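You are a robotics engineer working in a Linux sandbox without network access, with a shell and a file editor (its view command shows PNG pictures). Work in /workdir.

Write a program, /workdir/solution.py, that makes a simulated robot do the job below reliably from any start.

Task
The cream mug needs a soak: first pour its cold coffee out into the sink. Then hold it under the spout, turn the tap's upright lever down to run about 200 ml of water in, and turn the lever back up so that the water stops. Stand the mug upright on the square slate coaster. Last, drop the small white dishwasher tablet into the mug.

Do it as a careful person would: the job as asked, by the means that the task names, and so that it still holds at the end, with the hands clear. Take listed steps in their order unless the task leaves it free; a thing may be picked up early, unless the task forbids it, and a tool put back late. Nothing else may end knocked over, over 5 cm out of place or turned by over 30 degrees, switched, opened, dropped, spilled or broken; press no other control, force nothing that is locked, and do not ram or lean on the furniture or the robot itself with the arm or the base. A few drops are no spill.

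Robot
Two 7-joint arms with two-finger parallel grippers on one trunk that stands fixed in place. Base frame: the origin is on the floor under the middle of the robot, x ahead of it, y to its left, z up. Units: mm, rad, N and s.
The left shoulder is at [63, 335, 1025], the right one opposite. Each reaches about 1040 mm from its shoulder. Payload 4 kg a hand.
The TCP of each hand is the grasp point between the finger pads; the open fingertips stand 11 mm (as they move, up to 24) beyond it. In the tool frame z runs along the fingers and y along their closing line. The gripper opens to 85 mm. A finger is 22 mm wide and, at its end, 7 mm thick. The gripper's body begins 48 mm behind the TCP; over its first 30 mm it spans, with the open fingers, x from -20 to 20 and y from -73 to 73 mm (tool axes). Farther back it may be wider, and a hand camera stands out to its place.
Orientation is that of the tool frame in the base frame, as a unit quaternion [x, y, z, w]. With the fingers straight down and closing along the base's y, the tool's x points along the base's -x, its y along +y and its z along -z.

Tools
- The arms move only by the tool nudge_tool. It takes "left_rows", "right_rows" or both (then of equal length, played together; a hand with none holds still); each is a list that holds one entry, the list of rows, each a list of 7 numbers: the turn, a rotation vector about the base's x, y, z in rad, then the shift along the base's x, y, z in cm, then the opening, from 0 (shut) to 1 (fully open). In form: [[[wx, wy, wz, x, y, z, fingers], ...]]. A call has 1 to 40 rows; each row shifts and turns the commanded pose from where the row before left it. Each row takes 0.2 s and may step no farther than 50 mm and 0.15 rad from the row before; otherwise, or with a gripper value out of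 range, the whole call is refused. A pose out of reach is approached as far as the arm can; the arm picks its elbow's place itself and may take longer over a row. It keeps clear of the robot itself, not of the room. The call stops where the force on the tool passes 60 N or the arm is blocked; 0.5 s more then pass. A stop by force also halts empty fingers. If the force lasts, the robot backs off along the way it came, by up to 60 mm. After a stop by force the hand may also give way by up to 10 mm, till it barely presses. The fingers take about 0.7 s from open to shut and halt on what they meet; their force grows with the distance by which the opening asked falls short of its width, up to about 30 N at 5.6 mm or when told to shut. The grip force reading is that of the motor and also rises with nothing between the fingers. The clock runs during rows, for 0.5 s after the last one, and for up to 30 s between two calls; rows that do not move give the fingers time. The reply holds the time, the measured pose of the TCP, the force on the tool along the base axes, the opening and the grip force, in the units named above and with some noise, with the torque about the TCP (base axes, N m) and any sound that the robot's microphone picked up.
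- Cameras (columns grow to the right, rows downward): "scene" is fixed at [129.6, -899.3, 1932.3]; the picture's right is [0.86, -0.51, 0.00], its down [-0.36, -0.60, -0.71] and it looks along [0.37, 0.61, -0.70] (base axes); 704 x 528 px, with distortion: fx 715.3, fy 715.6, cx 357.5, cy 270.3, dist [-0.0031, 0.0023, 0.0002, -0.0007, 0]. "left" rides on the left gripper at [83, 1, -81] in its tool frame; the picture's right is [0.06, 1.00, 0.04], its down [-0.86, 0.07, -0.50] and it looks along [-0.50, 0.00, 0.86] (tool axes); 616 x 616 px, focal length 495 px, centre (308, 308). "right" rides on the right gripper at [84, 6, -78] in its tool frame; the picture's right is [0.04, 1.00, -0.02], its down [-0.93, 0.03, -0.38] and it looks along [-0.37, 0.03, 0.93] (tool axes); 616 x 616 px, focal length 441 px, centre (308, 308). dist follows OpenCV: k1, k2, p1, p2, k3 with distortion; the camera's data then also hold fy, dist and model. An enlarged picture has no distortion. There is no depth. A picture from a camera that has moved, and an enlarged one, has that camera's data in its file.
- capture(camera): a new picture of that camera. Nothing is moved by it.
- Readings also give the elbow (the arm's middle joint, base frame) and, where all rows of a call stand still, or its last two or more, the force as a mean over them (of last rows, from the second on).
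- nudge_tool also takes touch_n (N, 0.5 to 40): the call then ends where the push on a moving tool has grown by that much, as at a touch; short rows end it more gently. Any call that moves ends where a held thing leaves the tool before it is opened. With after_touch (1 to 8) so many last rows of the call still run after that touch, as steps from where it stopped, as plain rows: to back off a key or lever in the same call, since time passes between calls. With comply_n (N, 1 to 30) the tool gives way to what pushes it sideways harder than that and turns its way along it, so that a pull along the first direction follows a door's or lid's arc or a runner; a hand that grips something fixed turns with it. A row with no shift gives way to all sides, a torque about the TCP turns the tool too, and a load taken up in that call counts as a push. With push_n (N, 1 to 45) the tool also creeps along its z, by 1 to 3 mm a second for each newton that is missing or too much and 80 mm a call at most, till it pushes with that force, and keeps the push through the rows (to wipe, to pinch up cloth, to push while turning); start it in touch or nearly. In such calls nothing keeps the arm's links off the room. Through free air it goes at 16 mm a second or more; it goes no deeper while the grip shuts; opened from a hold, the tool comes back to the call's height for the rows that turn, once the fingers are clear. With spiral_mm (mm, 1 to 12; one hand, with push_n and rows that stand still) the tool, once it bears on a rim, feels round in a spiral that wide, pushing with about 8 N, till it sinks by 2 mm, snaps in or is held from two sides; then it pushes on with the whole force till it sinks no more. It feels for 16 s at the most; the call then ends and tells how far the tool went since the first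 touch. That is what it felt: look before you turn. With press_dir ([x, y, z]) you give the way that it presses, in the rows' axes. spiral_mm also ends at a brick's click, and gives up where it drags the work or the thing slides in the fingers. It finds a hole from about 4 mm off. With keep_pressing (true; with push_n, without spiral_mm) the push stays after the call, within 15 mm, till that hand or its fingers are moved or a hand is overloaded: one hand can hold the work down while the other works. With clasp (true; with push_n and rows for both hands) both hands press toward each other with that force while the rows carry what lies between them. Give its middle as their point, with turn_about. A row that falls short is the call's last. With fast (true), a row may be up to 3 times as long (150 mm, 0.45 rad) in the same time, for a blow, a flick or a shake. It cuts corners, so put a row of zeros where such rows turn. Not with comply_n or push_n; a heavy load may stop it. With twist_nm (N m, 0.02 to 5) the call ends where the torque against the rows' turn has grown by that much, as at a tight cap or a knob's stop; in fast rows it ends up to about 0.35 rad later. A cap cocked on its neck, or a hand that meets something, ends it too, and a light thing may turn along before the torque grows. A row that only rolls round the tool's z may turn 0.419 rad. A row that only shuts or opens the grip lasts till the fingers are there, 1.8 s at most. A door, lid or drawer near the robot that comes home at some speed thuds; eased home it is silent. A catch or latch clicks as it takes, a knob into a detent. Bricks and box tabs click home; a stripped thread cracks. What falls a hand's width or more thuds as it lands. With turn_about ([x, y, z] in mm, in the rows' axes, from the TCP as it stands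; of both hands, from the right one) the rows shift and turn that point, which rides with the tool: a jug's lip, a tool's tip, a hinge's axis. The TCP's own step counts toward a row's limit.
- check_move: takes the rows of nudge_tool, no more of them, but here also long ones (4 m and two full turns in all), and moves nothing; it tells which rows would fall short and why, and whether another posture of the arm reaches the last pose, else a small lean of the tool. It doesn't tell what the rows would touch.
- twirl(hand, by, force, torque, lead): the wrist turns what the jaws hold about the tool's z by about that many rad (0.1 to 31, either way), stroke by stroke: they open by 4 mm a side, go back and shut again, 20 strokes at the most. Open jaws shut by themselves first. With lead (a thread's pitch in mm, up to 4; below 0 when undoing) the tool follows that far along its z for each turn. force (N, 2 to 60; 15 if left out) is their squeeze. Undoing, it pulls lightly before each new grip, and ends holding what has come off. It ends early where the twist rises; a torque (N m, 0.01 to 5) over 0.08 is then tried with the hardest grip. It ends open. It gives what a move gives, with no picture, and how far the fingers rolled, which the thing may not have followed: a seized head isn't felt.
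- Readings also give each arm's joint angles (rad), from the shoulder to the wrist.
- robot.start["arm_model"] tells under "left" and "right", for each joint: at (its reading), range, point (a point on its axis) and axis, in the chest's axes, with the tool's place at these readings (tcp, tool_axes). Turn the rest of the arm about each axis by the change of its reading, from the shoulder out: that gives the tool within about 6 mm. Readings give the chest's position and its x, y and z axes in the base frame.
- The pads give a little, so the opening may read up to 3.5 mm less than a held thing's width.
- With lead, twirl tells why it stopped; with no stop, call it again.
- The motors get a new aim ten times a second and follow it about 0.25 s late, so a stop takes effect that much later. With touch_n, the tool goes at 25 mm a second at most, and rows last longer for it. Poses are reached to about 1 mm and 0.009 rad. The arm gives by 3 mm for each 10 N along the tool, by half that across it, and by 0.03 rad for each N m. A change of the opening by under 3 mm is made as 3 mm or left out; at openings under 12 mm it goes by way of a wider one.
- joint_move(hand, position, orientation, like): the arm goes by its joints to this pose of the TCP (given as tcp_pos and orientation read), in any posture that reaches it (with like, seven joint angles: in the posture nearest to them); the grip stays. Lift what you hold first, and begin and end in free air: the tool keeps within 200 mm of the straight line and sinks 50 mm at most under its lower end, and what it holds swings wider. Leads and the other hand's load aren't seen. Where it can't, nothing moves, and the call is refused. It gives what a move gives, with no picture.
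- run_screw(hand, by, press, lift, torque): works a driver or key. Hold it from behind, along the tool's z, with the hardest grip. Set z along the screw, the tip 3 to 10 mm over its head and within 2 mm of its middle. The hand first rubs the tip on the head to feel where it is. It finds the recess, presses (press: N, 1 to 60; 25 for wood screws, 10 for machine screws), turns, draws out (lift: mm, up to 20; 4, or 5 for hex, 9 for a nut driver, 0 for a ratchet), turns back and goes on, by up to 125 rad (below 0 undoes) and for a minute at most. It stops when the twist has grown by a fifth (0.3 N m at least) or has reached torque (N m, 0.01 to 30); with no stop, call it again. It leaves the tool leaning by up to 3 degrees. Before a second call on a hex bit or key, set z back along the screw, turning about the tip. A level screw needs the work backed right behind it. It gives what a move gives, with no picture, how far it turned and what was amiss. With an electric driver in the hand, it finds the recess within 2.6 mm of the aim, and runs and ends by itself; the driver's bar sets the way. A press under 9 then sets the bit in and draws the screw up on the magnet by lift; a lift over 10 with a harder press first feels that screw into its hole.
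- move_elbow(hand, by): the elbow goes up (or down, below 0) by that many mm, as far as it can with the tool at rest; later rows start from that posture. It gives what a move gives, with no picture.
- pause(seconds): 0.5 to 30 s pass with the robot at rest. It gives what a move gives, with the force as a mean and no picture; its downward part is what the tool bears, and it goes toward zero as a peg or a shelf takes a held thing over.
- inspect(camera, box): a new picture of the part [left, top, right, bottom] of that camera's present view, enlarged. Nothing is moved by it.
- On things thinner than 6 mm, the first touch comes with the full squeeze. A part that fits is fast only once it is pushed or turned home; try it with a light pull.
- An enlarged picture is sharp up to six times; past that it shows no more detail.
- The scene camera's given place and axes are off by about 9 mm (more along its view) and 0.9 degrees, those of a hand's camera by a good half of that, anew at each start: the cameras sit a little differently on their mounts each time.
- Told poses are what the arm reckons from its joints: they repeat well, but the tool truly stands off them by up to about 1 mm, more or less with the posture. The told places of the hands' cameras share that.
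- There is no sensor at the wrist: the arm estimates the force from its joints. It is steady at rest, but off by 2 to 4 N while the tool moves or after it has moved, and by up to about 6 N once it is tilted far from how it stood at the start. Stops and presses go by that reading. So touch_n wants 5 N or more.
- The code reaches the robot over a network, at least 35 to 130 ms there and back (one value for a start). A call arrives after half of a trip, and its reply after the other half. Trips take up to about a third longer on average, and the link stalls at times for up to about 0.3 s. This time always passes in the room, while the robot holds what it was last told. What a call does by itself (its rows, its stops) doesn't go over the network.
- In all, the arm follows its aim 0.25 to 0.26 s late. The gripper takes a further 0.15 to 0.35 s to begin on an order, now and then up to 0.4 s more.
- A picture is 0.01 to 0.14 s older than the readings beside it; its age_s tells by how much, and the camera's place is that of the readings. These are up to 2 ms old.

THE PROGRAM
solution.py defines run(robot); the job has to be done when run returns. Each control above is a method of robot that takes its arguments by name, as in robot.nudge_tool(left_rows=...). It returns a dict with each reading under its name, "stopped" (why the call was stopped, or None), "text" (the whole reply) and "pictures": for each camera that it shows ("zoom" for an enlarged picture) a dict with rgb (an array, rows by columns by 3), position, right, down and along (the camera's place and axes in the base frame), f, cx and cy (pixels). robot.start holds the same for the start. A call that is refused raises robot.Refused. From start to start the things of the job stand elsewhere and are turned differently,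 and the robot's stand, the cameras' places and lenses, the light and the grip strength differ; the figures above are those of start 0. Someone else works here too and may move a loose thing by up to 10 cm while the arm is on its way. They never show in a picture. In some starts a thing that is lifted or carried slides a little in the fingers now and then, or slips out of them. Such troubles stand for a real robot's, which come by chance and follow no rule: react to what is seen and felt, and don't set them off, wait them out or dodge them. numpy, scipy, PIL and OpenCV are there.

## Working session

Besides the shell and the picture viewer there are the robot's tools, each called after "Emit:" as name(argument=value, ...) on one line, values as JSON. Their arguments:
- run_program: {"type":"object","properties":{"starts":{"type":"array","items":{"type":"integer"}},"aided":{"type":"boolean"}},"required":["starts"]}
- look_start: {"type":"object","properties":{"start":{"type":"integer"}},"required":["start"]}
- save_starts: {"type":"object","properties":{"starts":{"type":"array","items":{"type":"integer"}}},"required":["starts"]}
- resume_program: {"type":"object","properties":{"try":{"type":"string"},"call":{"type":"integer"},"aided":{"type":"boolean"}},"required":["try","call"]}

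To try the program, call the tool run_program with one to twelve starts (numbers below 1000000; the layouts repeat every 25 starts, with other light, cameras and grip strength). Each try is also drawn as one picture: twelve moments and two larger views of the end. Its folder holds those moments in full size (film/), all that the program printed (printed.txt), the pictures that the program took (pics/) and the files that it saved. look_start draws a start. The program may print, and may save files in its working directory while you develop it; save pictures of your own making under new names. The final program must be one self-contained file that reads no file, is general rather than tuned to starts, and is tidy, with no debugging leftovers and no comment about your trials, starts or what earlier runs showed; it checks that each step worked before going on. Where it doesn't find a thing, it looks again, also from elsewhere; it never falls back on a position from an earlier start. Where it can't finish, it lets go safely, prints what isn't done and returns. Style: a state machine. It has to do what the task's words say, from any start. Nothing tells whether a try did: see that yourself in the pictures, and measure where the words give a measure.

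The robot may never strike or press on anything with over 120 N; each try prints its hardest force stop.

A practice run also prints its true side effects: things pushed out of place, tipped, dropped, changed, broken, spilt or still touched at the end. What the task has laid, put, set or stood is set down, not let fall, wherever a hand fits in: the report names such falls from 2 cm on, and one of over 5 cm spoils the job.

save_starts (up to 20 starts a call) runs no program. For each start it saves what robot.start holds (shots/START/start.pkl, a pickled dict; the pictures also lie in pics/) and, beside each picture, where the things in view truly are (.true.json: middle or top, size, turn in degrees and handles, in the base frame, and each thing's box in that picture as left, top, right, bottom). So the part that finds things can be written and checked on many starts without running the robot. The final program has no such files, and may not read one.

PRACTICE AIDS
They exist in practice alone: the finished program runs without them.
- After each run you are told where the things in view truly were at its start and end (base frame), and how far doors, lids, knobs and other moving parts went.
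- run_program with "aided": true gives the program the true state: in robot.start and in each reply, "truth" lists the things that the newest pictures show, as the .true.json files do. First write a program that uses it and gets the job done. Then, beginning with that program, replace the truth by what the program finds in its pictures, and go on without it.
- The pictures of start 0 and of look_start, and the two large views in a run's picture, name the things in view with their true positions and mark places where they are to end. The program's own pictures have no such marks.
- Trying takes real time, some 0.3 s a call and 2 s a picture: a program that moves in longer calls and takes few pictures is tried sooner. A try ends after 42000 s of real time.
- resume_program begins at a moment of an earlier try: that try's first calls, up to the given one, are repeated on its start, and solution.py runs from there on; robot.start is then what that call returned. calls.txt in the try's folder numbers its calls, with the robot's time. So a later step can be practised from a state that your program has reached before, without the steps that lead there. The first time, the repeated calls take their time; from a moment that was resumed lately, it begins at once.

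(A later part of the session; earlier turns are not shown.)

```bash
cd /workdir/dev && wc -l p*.py && cat build.sh && cat p1_base.py
```

```text
   218 p1_base.py
   381 p2_arm.py
    50 p3_stub.py
   513 p3_vision.py
   234 p4_plan.py
   754 p5_job.py
     3 p6_stub.py
    25 p7_debug.py
    15 pk.py
  2193 total
#!/bin/bash
cd /workdir/dev
case $1 in
 aided) cat p1_base.py p2_arm.py p3_stub.py p4_plan.py p5_job.py p6_stub.py p7_debug.py > ../solution.py;;
 debug) cat p1_base.py p2_arm.py p3_vision.py p4_plan.py p5_job.py p7_debug.py p8_vdebug.py > ../solution.py;;
 final) cat p1_base.py p2_arm.py p3_vision.py p4_plan.py p5_job.py > ../solution.py;;
esac
wc -l ../solution.py
"""Soak the mug: pour its coffee out, run in 200 ml of water, stand it on the coaster, add the tablet.

Units are mm, rad, N and s. A pose is the array (x, y, z, azimuth, pitch, roll) of a TCP in the
base frame: the fingers point along the azimuth and dip by the pitch, and with no roll the hand
camera is on top. The job itself is the state machine in class Job, at the end of the file.
"""
import copy
import itertools
import time
from contextlib import suppress
from dataclasses import dataclass, replace
from enum import Enum, auto

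import cv2
import numpy as np
from scipy import ndimage
from scipy.spatial.transform import Rotation

DEG = np.pi / 180
UP = np.array([0.0, 0.0, 1.0])
HANDS = ("left", "right")
FULL_OPENING = 85.0


class Setback(Exception):
    """A step did not work as planned."""


# ---------------------------------------------------------------------------------- geometry

def norm(v):
    return np.sqrt(np.einsum("...i,...i", v, v))


def unit(v):
    return v / np.maximum(norm(v), 1e-9)[..., None]


def wrap(angle):
    return (angle + np.pi) % (2 * np.pi) - np.pi


def rotation(vector):
    return cv2.Rodrigues(np.asarray(vector, float))[0]


def turn_between(axes_from, axes_to):
    return Rotation.from_matrix(axes_to @ np.swapaxes(axes_from, -1, -2)).as_rotvec()


def heading(azimuth):
    return np.stack([np.cos(azimuth), np.sin(azimuth), np.zeros_like(azimuth)], -1)


def azimuth_of(v):
    return np.arctan2(v[..., 1], v[..., 0])


def combinations(*values):
    """Every combination of the given values, as one array for each argument."""
    return np.array(list(itertools.product(*values)), float).T


def make_pose(position, azimuth, pitch, roll=0.0):
    position = np.asarray(position, float)
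    return np.stack(np.broadcast_arrays(*np.moveaxis(position, -1, 0), azimuth, pitch, roll), -1)


def tool_axes(pose):
    """The tool's x, y and z axes as the columns of a matrix."""
    ahead, pitch, roll = heading(pose[..., 3]), pose[..., 4:5], pose[..., 5:6]
    z = ahead * np.cos(pitch) - UP * np.sin(pitch)
    x = ahead * np.sin(pitch) + UP * np.cos(pitch)
    y = np.cross(z, x)
    return np.stack([x * np.cos(roll) + y * np.sin(roll), y * np.cos(roll) - x * np.sin(roll), z], -1)


def moved(pose, shift=0.0, back=0.0, roll=0.0):
    """The pose shifted in the base frame, drawn back along the fingers and rolled about them."""
    pose = np.array(pose, float)
    pose[..., :3] += shift - back * tool_axes(pose)[..., 2]
    pose[..., 5] += roll
    return pose


def from_tool(pose, points):
    return pose[..., None, :3] + points @ np.swapaxes(tool_axes(pose), -1, -2)


def box_distance(points, low, high):
    outside = np.maximum(np.asarray(low) - points, points - np.asarray(high))
    return norm(np.maximum(outside, 0)) + np.minimum(outside.max(-1), 0)


def post_distance(points, top, radius):
    """Distance to an upright cylinder, given by the middle of its top."""
    side, above = norm(points[..., :2] - top[:2]) - radius, points[..., 2] - top[2]
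    return np.hypot(np.maximum(side, 0), np.maximum(above, 0)) + np.minimum(np.maximum(side, above), 0)


def ball_gap(balls, others):
    """The least gap between two sets of balls (x, y, z, radius)."""
    a, b = balls[..., :, None, :], others[..., None, :, :]
    return (norm(a[..., :3] - b[..., :3]) - a[..., 3] - b[..., 3]).min((-1, -2))


# ------------------------------------------------------------------------------ the workplace

@dataclass
class Kitchen:
    """The sink's frame: from the bowl's middle at worktop height, u to the wall, v to the left.

    The constants are the proportions of the fittings at scale 1; place, turn and scale are measured.
    """
    origin: np.ndarray
    yaw: float
    scale: float

    HEIGHT, FRONT, WALL = 909.0, -318.0, 310.0
    BOWL_HALF, BOWL_CORNER, BOWL_DEPTH = (185.0, 168.0), 45.0, 170.0
    OUTLET = (43.0, 0.0, 211.0)
    COLUMN_U, ARCH_Z, TUBE = 233.0, 256.0, 12.0
    LEVER_PIVOT, LEVER_GRIP = (233.0, -64.5, 53.0), (233.0, -64.5, 138.0)
    FIXED_BOXES = (
        ((-60, -3000, 520), (400, 3000, 2000)),     # wall cupboards
        ((-365, -3000, -2000), (400, 3000, -260)),  # fronts
        ((-365, -3000, -260), (-300, 3000, -50)),   # their handles
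        ((100, 290, 0), (400, 3000, 420)),          # soap and board
        ((-230, 620, 0), (400, 3000, 200)),         # pot
        ((-170, -3000, 0), (400, -900, 240)),       # toaster
        ((210, -80, 0), (256, 160, 75)),            # tap body and plug
    )

    @property
    def top(self):
        return self.origin[2]

    @property
    def axes(self):
        return rotation(UP * self.yaw)

    def point(self, uvz):
        return self.origin + self.scale * np.asarray(uvz, float) @ self.axes.T

    def local(self, points):
        return (points - self.origin) @ self.axes / self.scale

    def clearance(self, points):
        """Distance from the points to the furniture and the tap (without its lever)."""
        p = self.local(points)
        u, v, z = np.moveaxis(p, -1, 0)
        core = np.array(self.BOWL_HALF) - self.BOWL_CORNER
        in_bowl = self.BOWL_CORNER - box_distance(p[..., :2], -core, core)
        aside = np.maximum(np.maximum(in_bowl + 0.08 * np.minimum(z, 0), self.FRONT - u), 0)
        worktop = np.where(aside > 0, np.hypot(aside, np.maximum(z, 0)), z)
        bend = (self.COLUMN_U - self.OUTLET[0]) / 2
        across = u - self.OUTLET[0] - bend
        ring = np.hypot(across, np.maximum(z - self.ARCH_Z, 0)) - bend
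        under = np.where(across < 0, np.maximum(self.OUTLET[2] - z, 0), 0)
        gaps = [worktop, z + self.BOWL_DEPTH, self.WALL - u, np.sqrt(ring ** 2 + v ** 2 + under ** 2) - self.TUBE]
        gaps += [box_distance(p, low, high) for low, high in self.FIXED_BOXES]
        return self.scale * np.min(gaps, 0)


@dataclass
class Mug:
    foot: np.ndarray    # middle of its underside
    handle: float       # azimuth
    scale: float

    RADIUS, BORE, HEIGHT, FLOOR = 39.0, 35.0, 95.0, 6.0
    HANDLE = ((44, 76), (56, 78), (67, 71), (72, 56), (67, 40), (56, 28), (45, 22))   # out from the axis, up

    @property
    def rim(self):
        return self.foot + UP * self.HEIGHT * self.scale

    @property
    def radius(self):
        return self.RADIUS * self.scale

    def handle_points(self, azimuth):
        """The handle's middle line, from the foot, for any array of azimuths."""
        out, up = self.scale * np.array(self.HANDLE, float).T
        return heading(np.asarray(azimuth))[..., None, :] * out[:, None] + UP * up[:, None]

    def posts(self):
        return [(self.rim, self.radius), (self.rim + self.scale * (60 * heading(self.handle) - 10 * UP), 18.0)]


@dataclass
class Block:
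    """A box that lies flat on the worktop."""
    top: np.ndarray     # middle of its upper face
    yaw: float          # azimuth of its first side
    size: np.ndarray

    def posts(self):
        return [(self.top, norm(self.size[:2]) / 2)]


COASTER_SIZE = np.array([98.0, 98.0, 6.0])
TABLET_SIZE = np.array([26.0, 36.0, 16.0])


@dataclass
class Obstacles:
    kitchen: Kitchen
    posts: list                 # loose things, as upright cylinders (top, radius)
    balls: np.ndarray = None    # the other arm

    def gap(self, balls):
        points = balls[..., :3]
        gaps = [self.kitchen.clearance(points)] + [post_distance(points, *post) for post in self.posts]
        gap = (np.min(gaps, 0) - balls[..., 3]).min(-1)
        return gap if self.balls is None else np.minimum(gap, ball_gap(balls, self.balls))
```

```bash
cd /workdir/dev && cat p3_vision.py
```

```text
# -------------------------------------------------------------------------------------- vision
# Things are found by their outlines. An outline is an array (..., n, 2, 3) of short strokes in
# the base frame; a stroke that is hidden from the camera is NaN.

class Picture:
    """A picture without distortion, its camera, and its edges."""
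    DIRECTIONS = 12

    def __init__(self, data, camera="scene"):
        self.camera, self.pads = camera, None
        self.position = np.array(data["position"], float)
        self.axes = np.column_stack([data["right"], data["down"], data["along"]])
        self.focal, self.centre = np.array([data["f"], data.get("fy", data["f"])]), np.array([data["cx"], data["cy"]])
        self.rgb = np.ascontiguousarray(data["rgb"])
        if data.get("dist") is not None:
            lens = np.vstack([np.column_stack([np.diag(self.focal), self.centre]), UP])
            self.rgb = cv2.undistort(self.rgb, lens, np.array(data["dist"], float))
        self.size = np.array(self.rgb.shape[1::-1])
        self.free = self.whole = np.pad(np.ones(self.size[::-1] - 8, np.uint8), 4)
        # Log brightness and two colour contrasts, so that an edge counts alike in light and shade.
        mix = np.array([[0.35, 1.6, 0.45], [0.5, -1.6, 0.45], [0.15, 0, -0.9]], np.float32)
        self.tones = cv2.GaussianBlur(np.log(self.rgb.astype(np.float32) + 20) @ mix, (0, 0), 0.8)
        self.tones[..., 1:] = cv2.GaussianBlur(self.tones[..., 1:], (0, 0), 0.9)
        self.slopes = [cv2.Sobel(self.tones, -1, *order, scale=1 / 8) for order in ((1, 0), (0, 1))]
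        self.grain = max(float(np.percentile(np.hypot(*map(norm, self.slopes))[::3, ::3], 40)), 0.004)
        self.edge_maps = {}

    def project(self, points):
        local = (points - self.position) @ self.axes
        return local[..., :2] / np.maximum(local[..., 2:], 1) * self.focal + self.centre - 0.5

    def cast(self, pixels, height):
        """Where the rays through these pixels meet a level."""
        slants = (pixels + 0.5 - self.centre) / self.focal
        rays = slants @ self.axes[:, :2].T + self.axes[:, 2]
        return self.position + rays * (height - self.position[2]) / np.minimum(rays[..., 2:], -1e-3)

    def index(self, pixels):
        whole = np.clip(np.nan_to_num(pixels) + 0.5, 0, self.size - 1).astype(np.int32)
        return whole[..., 1], whole[..., 0]

    def sees(self, points):
        return self.free[self.index(self.project(points))] > 0

    def without(self, bodies, free=None):
        """The same picture, less what lies behind these bodies; a body is a set of points that enclose it."""
        rest = copy.copy(self)
        rest.free = (self.free if free is None else free).copy()
        for points in bodies:
            if np.min((points - self.position) @ self.axes[:, 2]) > 3:
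                corners = np.clip(self.project(points), -9000, 9000).reshape(-1, 2).astype(np.int32)
                cv2.fillConvexPoly(rest.free, cv2.convexHull(corners), 0)
        return rest

    @staticmethod
    def sample(image, pixels):
        places = np.nan_to_num(pixels).astype(np.float32).reshape(len(pixels), -1, 2)
        values = cv2.remap(image, places, None, cv2.INTER_LINEAR, borderMode=cv2.BORDER_REPLICATE)
        return values.reshape(pixels.shape[:-1] + (3,))

    def tone(self, points):
        """The tones at any array of points; NaN where they are out of view."""
        index = self.index(self.project(points))
        return np.where(self.free[index][..., None] > 0, self.tones[index], np.nan)

    def strokes(self, outline):
        """Each stroke's middle and normal in the picture, and whether it is in view."""
        ends = self.project(outline)
        middles, along = ends.mean(-2), np.nan_to_num(unit(ends[..., 1, :] - ends[..., 0, :]))
        return middles, along[..., ::-1] * (1, -1), self.free[self.index(middles)] > 0

    def slack(self, length, points):
        """The number of pixels, from 1 to 5, that this length spans at these points."""
        return int(np.clip(round(length * self.focal[0] / np.median(norm(points - self.position))), 1, 5))

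    def match(self, outlines, slack):
        """For each stroke, from 0 to 1, how plainly an edge of its direction lies within so many pixels."""
        if slack not in self.edge_maps:
            maps = []
            for angle in np.arange(self.DIRECTIONS) * np.pi / self.DIRECTIONS:
                c, s = float(np.cos(angle)), float(np.sin(angle))
                y, x = np.mgrid[-4:5, -4:5]
                streak = np.exp(-(x * c + y * s) ** 2 / 0.6 - (y * c - x * s) ** 2 / 14)
                across, along = (norm(cv2.filter2D(a * self.slopes[0] + b * self.slopes[1], -1, streak / streak.sum()))
                                 for a, b in ((c, s), (-s, c)))
                edge = np.maximum(across - 1.5 * along - 0.5 * self.grain, 0)
                edge = cv2.dilate(edge / (edge + 2 * self.grain), np.ones((2 * slack - 1,) * 2))
                maps.append(cv2.GaussianBlur(edge, (0, 0), slack / 2))
            self.edge_maps[slack] = np.array(maps)
        middles, normals, seen = self.strokes(outlines)
        direction = np.rint(azimuth_of(normals) * self.DIRECTIONS / np.pi).astype(int) % self.DIRECTIONS
        return np.where(seen, self.edge_maps[slack][(direction, *self.index(middles))], np.nan)

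    def nearest_edges(self, outline, reach):
        """For each stroke: the edge that it most likely belongs to, its normal, and the trust in it."""
        middles, normals, seen = self.strokes(outline)
        offsets = np.arange(-reach - 1, reach + 1.1, 0.25)
        along = np.arange(-2, 3)[:, None] * (normals[:, ::-1] * (1, -1))[:, None, None]
        places = middles[:, None, None] + offsets[:, None, None] * normals[:, None, None] + along
        edge = norm(sum(self.sample(slope, places).mean(2) * normals[:, i, None, None]
                        for i, slope in enumerate(self.slopes)))
        edge = ndimage.gaussian_filter1d(edge, 2, axis=1)
        peaks = (edge == ndimage.maximum_filter1d(edge, 5, axis=1)) & (np.abs(offsets) <= reach)
        trust = peaks * edge ** 2 / (edge ** 2 + (2 * self.grain) ** 2)
        pick = np.argmax(trust * edge ** 0.3 * np.exp(-(offsets / reach) ** 2), 1)
        return middles + offsets[pick, None] * normals, normals, seen * trust[np.arange(len(pick)), pick]


def plainness(matches, least=0.5):
    """The mean of the strokes' matches; it is less where under the given share of them is in view."""
    return np.nansum(matches, -1) / np.maximum(np.isfinite(matches).sum(-1), least * matches.shape[-1])


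def median(values, axis=0):
    """The median of the values that are in view; NaN if none is."""
    return np.ma.filled(np.ma.median(np.ma.masked_invalid(values), axis), np.nan)


def fit(pictures, outline, guess, spread, reaches=(6, 4, 2.5, 2), start=None):
    """The values that lay outline(values, picture) on the edges; the spread is how far each may be off its guess."""
    guess, spread = np.array(guess, float), np.array(spread, float)
    change = 0 * guess if start is None else (start - guess) / spread
    for reach in reaches:
        found = [picture.nearest_edges(outline(guess + spread * change, picture), reach) for picture in pictures]
        edges, normals, trust = map(np.concatenate, zip(*found))

        def misses(step):
            middles = [picture.strokes(outline(guess + spread * (change + step), picture))[0] for picture in pictures]
            return ((np.concatenate(middles) - edges) * normals).sum(1)

        miss = misses(0)
        slopes = np.column_stack([(misses(step) - miss) / 0.01 for step in 0.01 * np.eye(len(guess))])
        usable = np.isfinite(slopes).all(1)
        miss, slopes, trust, step = miss[usable], slopes[usable], trust[usable], 0 * change
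        for tolerance in np.geomspace(reach, 0.3 * reach, 6):
            weighted = slopes.T * trust / (1 + ((miss + slopes @ step) / tolerance) ** 2) ** 2
            step = -np.linalg.solve(weighted @ slopes + 2 * np.eye(len(guess)), weighted @ miss + 2 * change)
        change += step
    return guess + spread * change


def path_strokes(corners, parts=1):
    """Strokes along a line through the corners (..., k, 3), so many to each side."""
    start, side = corners[..., :-1, None, None, :], np.diff(corners, axis=-2)[..., None, None, :]
    shares = (np.arange(parts)[:, None] + (0.25, 0.75)) / parts
    return (start + side * shares[..., None]).reshape(corners.shape[:-2] + (-1, 2, 3))


def ring_strokes(count):
    """Strokes round the unit circle about the z axis."""
    return heading(2 * np.pi / count * (np.arange(count)[:, None] + (-0.1, 0.1)))


def tube_strokes(middle, radius, picture):
    """Both sides of a round bar, as the camera sees them, from strokes along its middle."""
    along = unit(np.diff(middle, axis=-2))
    side = np.cross(along, picture.position - middle)
    nearness = np.minimum(radius / np.maximum(norm(side), 1e-6), 1)[..., None]
    middle = middle + radius * nearness * np.cross(unit(side), along)
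    side = radius * np.sqrt(1 - nearness ** 2) * unit(side)
    return np.concatenate([middle + side, middle - side], -3)


def hide(outline, hidden):
    return np.where(hidden[..., None, None], np.nan, outline)


# The hands' own cameras

@dataclass
class Mount:
    """A hand camera's place and axes in the tool frame."""
    position: np.ndarray
    axes: np.ndarray


def fingertip(opening):
    """How far the fingertips stand beyond the TCP."""
    return np.sqrt(57.2 ** 2 - (opening / 2 - 5.6) ** 2) - 32.7


def pad_outline(opening):
    """The edges of the two finger pads, in the tool frame."""
    edges = (((-11, 0.2, -35), (-11, 0.2, -4), 10), ((-7, 0.2, 0), (7, 0.2, 0), 5),
             ((11, 1.6, -36), (11, 1.6, -4), 10), ((11, 6.7, -36), (11, 6.7, -4), 10),
             ((11, 1.6, -37.5), (11, 6.7, -37.5), 4), ((10.3, 1.6, -2.3), (10.3, 6.7, -2.3), 4))
    pad = np.concatenate([path_strokes(np.array([a, b]), parts) for a, b, parts in edges])
    pad += (0, opening / 2, fingertip(opening))
    return np.concatenate([pad, pad * (1, -1, 1)])


def finger_bodies(opening):
    """Sets of points in the tool frame that enclose the parts of the fingers."""
    half, tip = opening / 2, fingertip(opening)
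    pad = [(x, half + y, tip + z) for x in (-12, 12) for y in (-0.8, 8) for z in (1, -39)]
    link = [(x, half + y, tip + z) for x in (-8, 8) for y, z in ((2, -7), (14, -7), (24, -50), (-1, -50))]
    knuckle = [(x, *place) for x in (-20, 20) for place in (
        (half - 1, tip - 42), (half + 10, tip - 38), (half + 30, tip - 50), (72, -90), (4, -90))]
    return [np.array(part) * (1, side, 1) for part in (pad, link, knuckle) for side in (1, -1)]


# The sink

def rounded_strokes(front, back, half_width, radius, height):
    """Strokes round a level rectangle with rounded corners."""
    u, v = np.array([back - radius, front + radius]), half_width - radius
    arcs = [np.array([*middle, height]) + radius * heading((quarter + np.linspace(0, 1, 4)) * np.pi / 2)
            for quarter, middle in enumerate(((u[0], v), (u[1], v), (u[1], -v), (u[0], -v)))]
    sides = [path_strokes(np.array([arcs[i - 1][-1], arcs[i][0]]), 14) for i in range(4)]
    return np.concatenate([*map(path_strokes, arcs), *sides])


SINK_RIM, SINK_MOUTH = (-224.8, 282.5, 205.1, 17.0, 4.3), (-187.8, 187.8, 171.9, 45.7, 2.6)
SINK_STROKES = np.concatenate([rounded_strokes(*SINK_RIM), rounded_strokes(*SINK_MOUTH),
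                               rounded_strokes(-168.5, 168.5, 151.3, 34.7, -164.2),
                               44.8 * ring_strokes(16) + (29.6, 0, -167.3)])


def sink_outline(kitchen, picture):
    middles, camera = SINK_STROKES.mean(1), kitchen.local(picture.position)
    at_mouth = middles - (camera - middles) * middles[:, 2:] / (camera[2] - middles[:, 2:])
    hidden = (middles[:, 2] < 0) & np.any(np.abs(at_mouth[:, :2]) > np.subtract(Kitchen.BOWL_HALF, 8), 1)
    return kitchen.point(hide(SINK_STROKES, hidden))


def peaks(scores, count, size):
    """The indices of the highest local maxima, best first."""
    return best(np.where(scores == ndimage.maximum_filter(scores, size), -scores, np.inf), count)


def find_sink(picture):
    """The kitchen as well as one picture tells it, or None. It takes the worktop's height to go with its scale."""
    def kitchen_at(values):
        return Kitchen(np.array([*values[:2], Kitchen.HEIGHT * values[3]]), *values[2:4])

    cell, yaws, scales = 6.0, np.arange(-80, 81, 2.5) * DEG, (0.94, 0.97, 1.0, 1.03, 1.06)
    grid = np.stack(np.meshgrid(np.arange(200, 1400, cell), np.arange(-800, 800, cell), Kitchen.HEIGHT, indexing="ij"), -1)
    scores = np.zeros((len(yaws), len(scales)) + grid.shape[:2])
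    for yaw, score in zip(yaws, scores):
        # Mean edges along lines of either direction, summed over the sides of the rim and the bowl.
        lines = [ndimage.uniform_filter1d(np.nan_to_num(picture.match(
            (grid + np.outer((-3, 3), np.eye(3)[axis])) @ rotation(UP * yaw).T, 2), nan=0.2), 50, axis) for axis in (0, 1)]
        for (i, scale), (front, back, half, _, _) in itertools.product(enumerate(scales), (SINK_RIM, SINK_MOUTH)):
            size = scale * (picture.position[2] - Kitchen.HEIGHT) / (picture.position[2] - Kitchen.HEIGHT * scale)
            for axis, offset in ((0, front), (0, back), (1, half), (1, -half)):
                score[i] += np.roll(lines[1 - axis], -round(offset * size / cell), axis)
    found = []
    for i, j, u, v in peaks(scores, 6, (7, 5, 7, 7)):
        middle = picture.cast(picture.project(rotation(UP * yaws[i]) @ grid[u, v, 0]), Kitchen.HEIGHT * scales[j])
        kitchen = kitchen_at(fit([picture], lambda values, _: sink_outline(kitchen_at(values), picture),
                                 (*middle[:2], yaws[i], scales[j]), (20, 20, 0.05, 0.03), (6, 4, 3)))
        found.append((plainness(picture.match(sink_outline(kitchen, picture), 2), 0.7), kitchen))
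    score, kitchen = max(found, key=lambda pair: pair[0])
    return kitchen if score > 0.47 else None


class Eyes:
    """Takes the pictures. It masks the robot in them and corrects for how each camera sits off its told pose."""
    HAND_SPREAD = (4.5, 4.5, 4.5, 0.005, 0.005, 0.005)

    def __init__(self, link, arms):
        self.link, self.arms = link, arms
        self.errors = {camera: np.zeros(6) for camera in (*HANDS, "scene")}     # shift and turn in the camera's axes
        self.mounts = {}
        for hand, arm in arms.items():
            picture = Picture(link.call("capture", camera=hand)["pictures"][hand])
            self.mounts[hand] = Mount((picture.position - arm.tcp) @ arm.axes, arm.axes.T @ picture.axes)

    def snap(self, camera):
        return self.corrected(Picture(self.link.call("capture", camera=camera)["pictures"][camera], camera))

    def corrected(self, picture):
        error = self.errors[picture.camera]
        picture.position, picture.axes = picture.position + picture.axes @ error[:3], picture.axes @ rotation(error[3:])
        disc, bodies = heading(np.arange(12) * np.pi / 6) @ picture.axes.T, []
        for hand, arm in self.arms.items():
            if hand == picture.camera:
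                picture.pads = arm.tcp + pad_outline(arm.opening) @ arm.axes.T
            else:
                bodies += [ball[:3] + (ball[3] + 8) * disc for ball in arm.present_balls()]
            bodies += [arm.tcp + body @ arm.axes.T for body in finger_bodies(arm.opening)]
        return picture.without(bodies)

    @staticmethod
    def as_seen(outline, picture, error):
        """Where the outline seems to be for a camera with this error."""
        local = ((outline - picture.position) @ picture.axes - error[:3]) @ rotation(error[3:])
        return picture.position + local @ picture.axes.T

    def pad_error(self, pictures):
        """A hand camera's error as far as the sight of its own finger pads tells it."""
        shifts = combinations(np.arange(-13, 13.1, 1), np.arange(-14, 14.1, 1), np.arange(-15, 16, 2.5)).T
        scores = sum(plainness(p.match(p.pads - (shifts @ p.axes.T)[:, None, None], 3)) for p in pictures)
        shift = shifts[np.argmax(scores - 0.0003 * norm(shifts) ** 2)]
        return fit(pictures, lambda error, p: self.as_seen(p.pads, p, error), np.zeros(6), self.HAND_SPREAD,
                   start=np.append(shift, np.zeros(3)))

    def measure_kitchen(self, pictures, guess):
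        """Fits the sink and both hand cameras' errors to these pictures; None if they don't show the sink."""
        bare = [picture.without([], picture.whole) for picture in pictures]
        errors = {hand: self.pad_error([p for p in bare if p.camera == hand]) for hand in HANDS}

        def kitchen_at(values):
            return Kitchen(guess.origin + values[:3], guess.yaw + values[3], guess.scale + values[4])

        def outline(values, picture):
            strokes = picture.pads if picture in bare else sink_outline(kitchen_at(values), picture)
            return self.as_seen(strokes, picture, np.reshape(values[5:], (2, 6))[HANDS.index(picture.camera)])

        tries = combinations(*[np.arange(-56, 57, 8)] * 2, np.arange(-36, 37, 12), (-DEG, DEG), (-0.02, 0, 0.02)).T
        tries[:, 4] += tries[:, 2] / Kitchen.HEIGHT
        outlines = np.array([kitchen_at(values).point(SINK_STROKES[:136:2]) for values in tries])
        scores = sum(plainness(p.match(self.as_seen(outlines, p, errors[p.camera]), 4)) for p in pictures)
        values = fit(pictures + bare, outline, np.zeros(17), (40, 40, 40, 0.05, 0.05, *self.HAND_SPREAD * 2),
                     (8, 5, 3, 2.5, 2, 2), np.concatenate([tries[np.argmax(scores)], *errors.values()]))
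        self.dbg = [round(float(plainness(p.match(outline(values, p), 2), 0.3)), 2) for p in pictures + bare]
        if np.median([plainness(p.match(outline(values, p), 2), 0.3) for p in pictures]) < 0.5:
            return None
        for hand, error in zip(HANDS, values[5:].reshape(2, 6)):
            self.errors[hand] += error
        return kitchen_at(values)

    def align_scene(self, picture, seen, kitchen):
        """Finds the scene camera's error from the kitchen as its picture had it and as it truly is."""
        shift = (kitchen.point(seen.local(picture.position)) - picture.position) @ picture.axes
        self.errors["scene"] += fit([picture], lambda error, p: self.as_seen(sink_outline(kitchen, p), p, error),
                                    np.zeros(6), 2 * np.array(self.HAND_SPREAD), (5, 4, 3, 2, 2),
                                    np.append(shift, (kitchen.yaw - seen.yaw) * picture.axes[2]))


# Loose things

def search_grid(kitchen, near, cell, level=0.0):
    """Points round the given place, or with none all over the worktop."""
    if near is None:
        return kitchen.point(np.stack(np.meshgrid(np.arange(Kitchen.FRONT, Kitchen.WALL - 20, cell),
                                                  np.arange(-900, 620, cell), level), -1)[:, :, 0])
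    steps = np.arange(-30, 31, cell)
    return near + np.stack(np.meshgrid(steps, steps, 0), -1)[:, :, 0]


def evidence(pictures, outline, middles, cell):
    """For outlines about each of the middles, how much the pictures speak for them (above 0) or against."""
    total = np.zeros(middles.shape[:-1])
    for picture in pictures:
        seen = picture.whole[picture.index(picture.project(middles))] > 0
        if seen.any():
            matches = picture.match(outline(seen, picture), picture.slack(0.7 * cell, middles[seen]))
            total[seen] += np.nansum(matches - 0.45, -1) / matches.shape[-1]
    return total


def behind_mug(points, foot, scale, picture):
    """Whether the body of a standing mug hides the points."""
    start, sight = points - foot, picture.position - points
    nearest = -(start * sight)[..., :2].sum(-1) / np.maximum(norm(sight[..., :2]) ** 2, 1)
    at_rim = np.maximum((Mug.HEIGHT * scale - start[..., 2]) / sight[..., 2], 0)
    return norm((start + sight * np.clip(nearest, 0, at_rim)[..., None])[..., :2]) < (Mug.RADIUS - 0.5) * scale


def lip_outline(rims, axes, scale, picture, count):
    """The plain edges of a mug's lip: its outer side where the body doesn't lie behind it, else its inner side."""
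    ring, bead = ring_strokes(count) @ axes.T, scale * (Mug.RADIUS - Mug.BORE) / 2
    lip = rims[..., None, None, :] + (scale * Mug.RADIUS - bead) * ring - bead * axes[:, 2]
    facing = (ring * unit(picture.position - lip)).sum(-1).mean(-1)
    return hide(tube_strokes(lip, bead, picture), np.concatenate([facing > 0, facing < -0.1], -1))


def mug_outline(feet, scale, picture, count=40):
    """The bodies of mugs that stand on any array of places."""
    lip = lip_outline(feet + Mug.HEIGHT * scale * UP, np.eye(3), scale, picture, count)
    feet = feet[..., None, None, :]
    axis = feet + scale * path_strokes(np.outer((6, Mug.HEIGHT - 6), UP), count // 5)
    wall = np.concatenate([tube_strokes(axis, Mug.RADIUS * scale, picture),
                           feet + 4.5 * UP + Mug.RADIUS * scale * ring_strokes(count)], -3)
    return np.concatenate([lip, hide(wall, behind_mug(wall, feet, scale, picture)[..., 0])], -3)


def mug_bodies(mug):
    ring = (mug.radius + 3) * heading(np.arange(16) * np.pi / 8)
    handle = mug.foot + mug.handle_points(mug.handle)[:, None] + 11 * np.vstack([np.eye(3), -np.eye(3)])
    return [np.vstack([mug.foot + ring, mug.rim + ring]), handle.reshape(-1, 3)]


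def mug_tone(mug, picture):
    return median(picture.tone(mug.rim + 37 * mug.scale * heading(np.arange(24) * np.pi / 12)))


def find_handle(pictures, mug, trust):
    turns = np.arange(0, 360, 3) * DEG
    middles = mug.foot + path_strokes(mug.handle_points(turns), 4)
    scores = 0.005 * np.cos(turns - mug.handle) + trust * np.exp(-(wrap(turns - mug.handle) / (14 * DEG)) ** 2)
    for picture in pictures:
        sides = tube_strokes(middles, 6 * mug.scale, picture)
        sides = hide(sides, behind_mug(sides.mean(-2), mug.foot, mug.scale, picture))
        matches = picture.match(sides, picture.slack(2, mug.rim))
        points = middles.mean(-2)
        darker = mug_tone(mug, picture)[0] - picture.tone(points)[..., 0]
        darker[behind_mug(points, mug.foot, mug.scale, picture)] = np.nan
        scores += np.nan_to_num(matches - 0.35).mean(-1) - np.nan_to_num(np.clip(darker - 0.4, 0, 0.5)).mean(-1)
    return turns[np.argmax(ndimage.gaussian_filter1d(scores, 0.8, mode="wrap"))]


def find_mug(pictures, kitchen, near=None):
    """The standing mug, close to where it was or else anywhere on the worktop or in the bowl; or None."""
    scale, cell, found = kitchen.scale, 3 if near else 6, []
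    feet = search_grid(kitchen, near and near.foot, cell)
    if not near:
        feet[np.all(np.abs(kitchen.local(feet)[..., :2]) < Kitchen.BOWL_HALF, -1), 2] -= Kitchen.BOWL_DEPTH * scale
    scores = evidence(pictures, lambda seen, p: mug_outline(feet[seen], scale, p, 15), feet + 70 * UP, cell)
    for index in peaks(scores, 2 if near else 6, 5):
        tries = feet[index] + combinations(*[np.linspace(-4, 4, 7)] * 2, np.linspace(-6, 6, 9)).T
        fits = evidence(pictures, lambda seen, p: mug_outline(tries[seen], scale, p), tries + 70 * UP, 1.3)
        foot = fit(pictures, lambda foot, p: mug_outline(foot, scale, p), feet[index], (10, 10, 3), (4, 3, 2),
                   tries[np.argmax(fits - 0.0005 * (tries - feet[index])[:, 2] ** 2)])
        matches = np.array([p.match(mug_outline(foot, scale, p), max(p.slack(1, foot), 2)) for p in pictures])
        found.append((np.nansum(matches - 0.45), plainness(matches, 0.27).max(), foot))
    found.sort(key=lambda entry: -entry[0])
    _, plain, foot = found[0]
    mug = Mug(foot, near.handle if near else azimuth_of(foot - pictures[0].position), scale)
    mug.handle = find_handle(pictures, mug, 0.2 if near and norm(foot - near.foot) < 15 else 0.0)
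    mug.dbg = [(round(a), round(float(b), 2)) for a, b, c in found[:1] + [f for f in found if norm(f[2] - foot) > 30][:2]]
    return mug


def mug_axes(axis, across):
    side = unit(np.cross(across, axis))
    return np.column_stack([side, np.cross(axis, side), axis])


def find_held_rim(picture, mug, rim, axis, across):
    """The rim and axis of the held mug, which can slide between the pads and tilt about their line; or None."""
    picture, axes = picture.without([], picture.whole), mug_axes(axis, across)

    def outline(shifts, tilt):
        return lip_outline(rim + shifts @ axes.T, rotation(tilt * across) @ axes, mug.scale, picture, 48)

    shifts, tilts = combinations(np.arange(-24, 25, 1.5), (0,), np.arange(-48, 10, 1.5)).T, np.arange(-24, 25, 3) * DEG
    scores = np.array([plainness(picture.match(outline(shifts, tilt)[:, ::2], 5), 0.4) for tilt in tilts])
    i, j = np.unravel_index(np.argmax(scores - 0.002 * norm(shifts) - 0.2 * np.abs(tilts)[:, None]), scores.shape)
    values = fit([picture], lambda v, _: outline(v[:3], v[3]), (*shifts[j], tilts[i]), (3, 1, 3, 0.05), (7, 5, 3, 3))
    picture.dbg = plainness(picture.match(outline(values[:3], values[3]), 3), 0.4)
    return rim + axes @ values[:3], rotation(values[3] * across) @ axis, picture.dbg


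def box_outline(tops, yaws, size, picture, parts):
    """Boxes of one size, for any arrays of places and turns: the four upper edges first."""
    along, across = heading(yaws)[..., None, :] * size[0] / 2, heading(yaws + np.pi / 2)[..., None, :] * size[1] / 2
    signs = np.array([(1, 1), (-1, 1), (-1, -1), (1, -1), (1, 1)])
    corners = tops[..., None, :] + along * signs[:, :1] + across * signs[:, 1:]
    upper = path_strokes(corners, parts)
    away = np.cross(np.diff(corners, axis=-2), picture.position - corners[..., 1:, :])[..., 2] > 0
    outline = [upper, hide(upper - size[2] * UP, np.repeat(away, parts, -1))]
    if size[2] > 10:
        uprights = corners[..., :4, None, :] - size[2] * np.outer((0.3, 0.7), UP)
        outline.append(hide(uprights, away == np.roll(away, 1, -1)))
    return np.concatenate(outline, -3)


def fit_box(pictures, grid, yaws, size, cell, count):
    """The boxes of this size that fit the pictures best, each with the evidence for it."""
    tops, yaws = np.broadcast_arrays(grid[:, :, None] + size[2] * UP, yaws[:, None])
    scores = evidence(pictures, lambda seen, p: box_outline(tops[seen], yaws[seen][:, 0], size, p, 3), tops, cell)
    for index in peaks(scores, count, 5):
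        values = fit(pictures, lambda values, p: box_outline(values[:3], values[3], size, p, 8),
                     (*tops[index], yaws[index][0]), (8, 8, 0.7, 0.15), (5, 3, 2.5, 2))
        box = Block(values[:3], values[3], size)
        yield box, np.array([p.match(box_outline(box.top, box.yaw, size, p, 8), 1) for p in pictures])


def find_coaster(pictures, kitchen, near=None):
    """The coaster: a thin square that differs from the worktop in the same way all round."""
    size, found = COASTER_SIZE * kitchen.scale, []
    cell = 4 if near else 7
    grid = search_grid(kitchen, near and near.top - size[2] * UP, cell)
    for box, matches in fit_box(pictures, grid, np.arange(0, 90, 7.5) * DEG, size, cell, 3 if near else 10):
        steps = np.array([np.subtract(*(p.tone(box_outline(box.top, box.yaw, size + (rim, rim, 0), p, 8)[:32].mean(1))
                                        for rim in (-10, 18))) for p in pictures])
        alike = np.clip((steps * unit(median(steps, 1))[:, None]).sum(-1) / 0.06, -1, 1)
        scores = np.minimum(matches[:, :32], 0.7) + 0.3 * alike
        if kitchen.clearance(box.top + 30 * UP) > 20 and abs(kitchen.local(box.top)[1]) > SINK_RIM[2]:
            found.append((np.nansum(scores - 0.55), plainness(scores, 0.4 if near else 0.7).max(), box))
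    found.sort(key=lambda entry: -entry[0])
    if not found: return None
    _, plain, box = found[0]
    box.dbg = [(round(a), round(float(b), 2)) for a, b, c in found[:1] + [f for f in found if norm(f[2].top - box.top) > 30][:2]]
    return box


def find_tablet(pictures, kitchen, near=None):
    """The tablet: a small box, on any of its faces, that is brighter than all round it."""
    grid, ring = search_grid(kitchen, near and near.top - near.size[2] * UP, 5), heading(np.arange(10) * np.pi / 5)

    def glow(feet):
        inner, outer = ([p.tone(feet[..., None, :] + 12 * UP + radius * ring)[..., 0] for p in pictures] for radius in (7, 36))
        return np.nan_to_num(np.mean(inner, -1) - np.sort(np.nan_to_num(outer, nan=9), -1)[..., 6]).max(0)

    found = []
    for index in peaks(glow(grid), 2 if near else 8, 9):
        if glow(grid[index]) < 0.3:
            break
        for face in range(3):
            size = np.roll(TABLET_SIZE, face) * kitchen.scale
            places = grid[index] + (search_grid(kitchen, grid[index], 5) - grid[index]) / 2.5
            for box, matches in fit_box(pictures, places, np.arange(0, 180, 10) * DEG, size, 2, 1):
                found.append((np.nansum(matches - 0.4), plainness(matches, 0.5).max(), box, glow(grid[index])))
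    found.sort(key=lambda entry: -entry[0])
    if not found: return None
    _, plain, box, _ = found[0]
    box.dbg = [(round(a), round(float(b), 2), round(float(g), 2), round(c.size[2])) for a, b, c, g in found[:2] + [f for f in found if norm(f[2].top - box.top) > 30][:1]]
    return box
```

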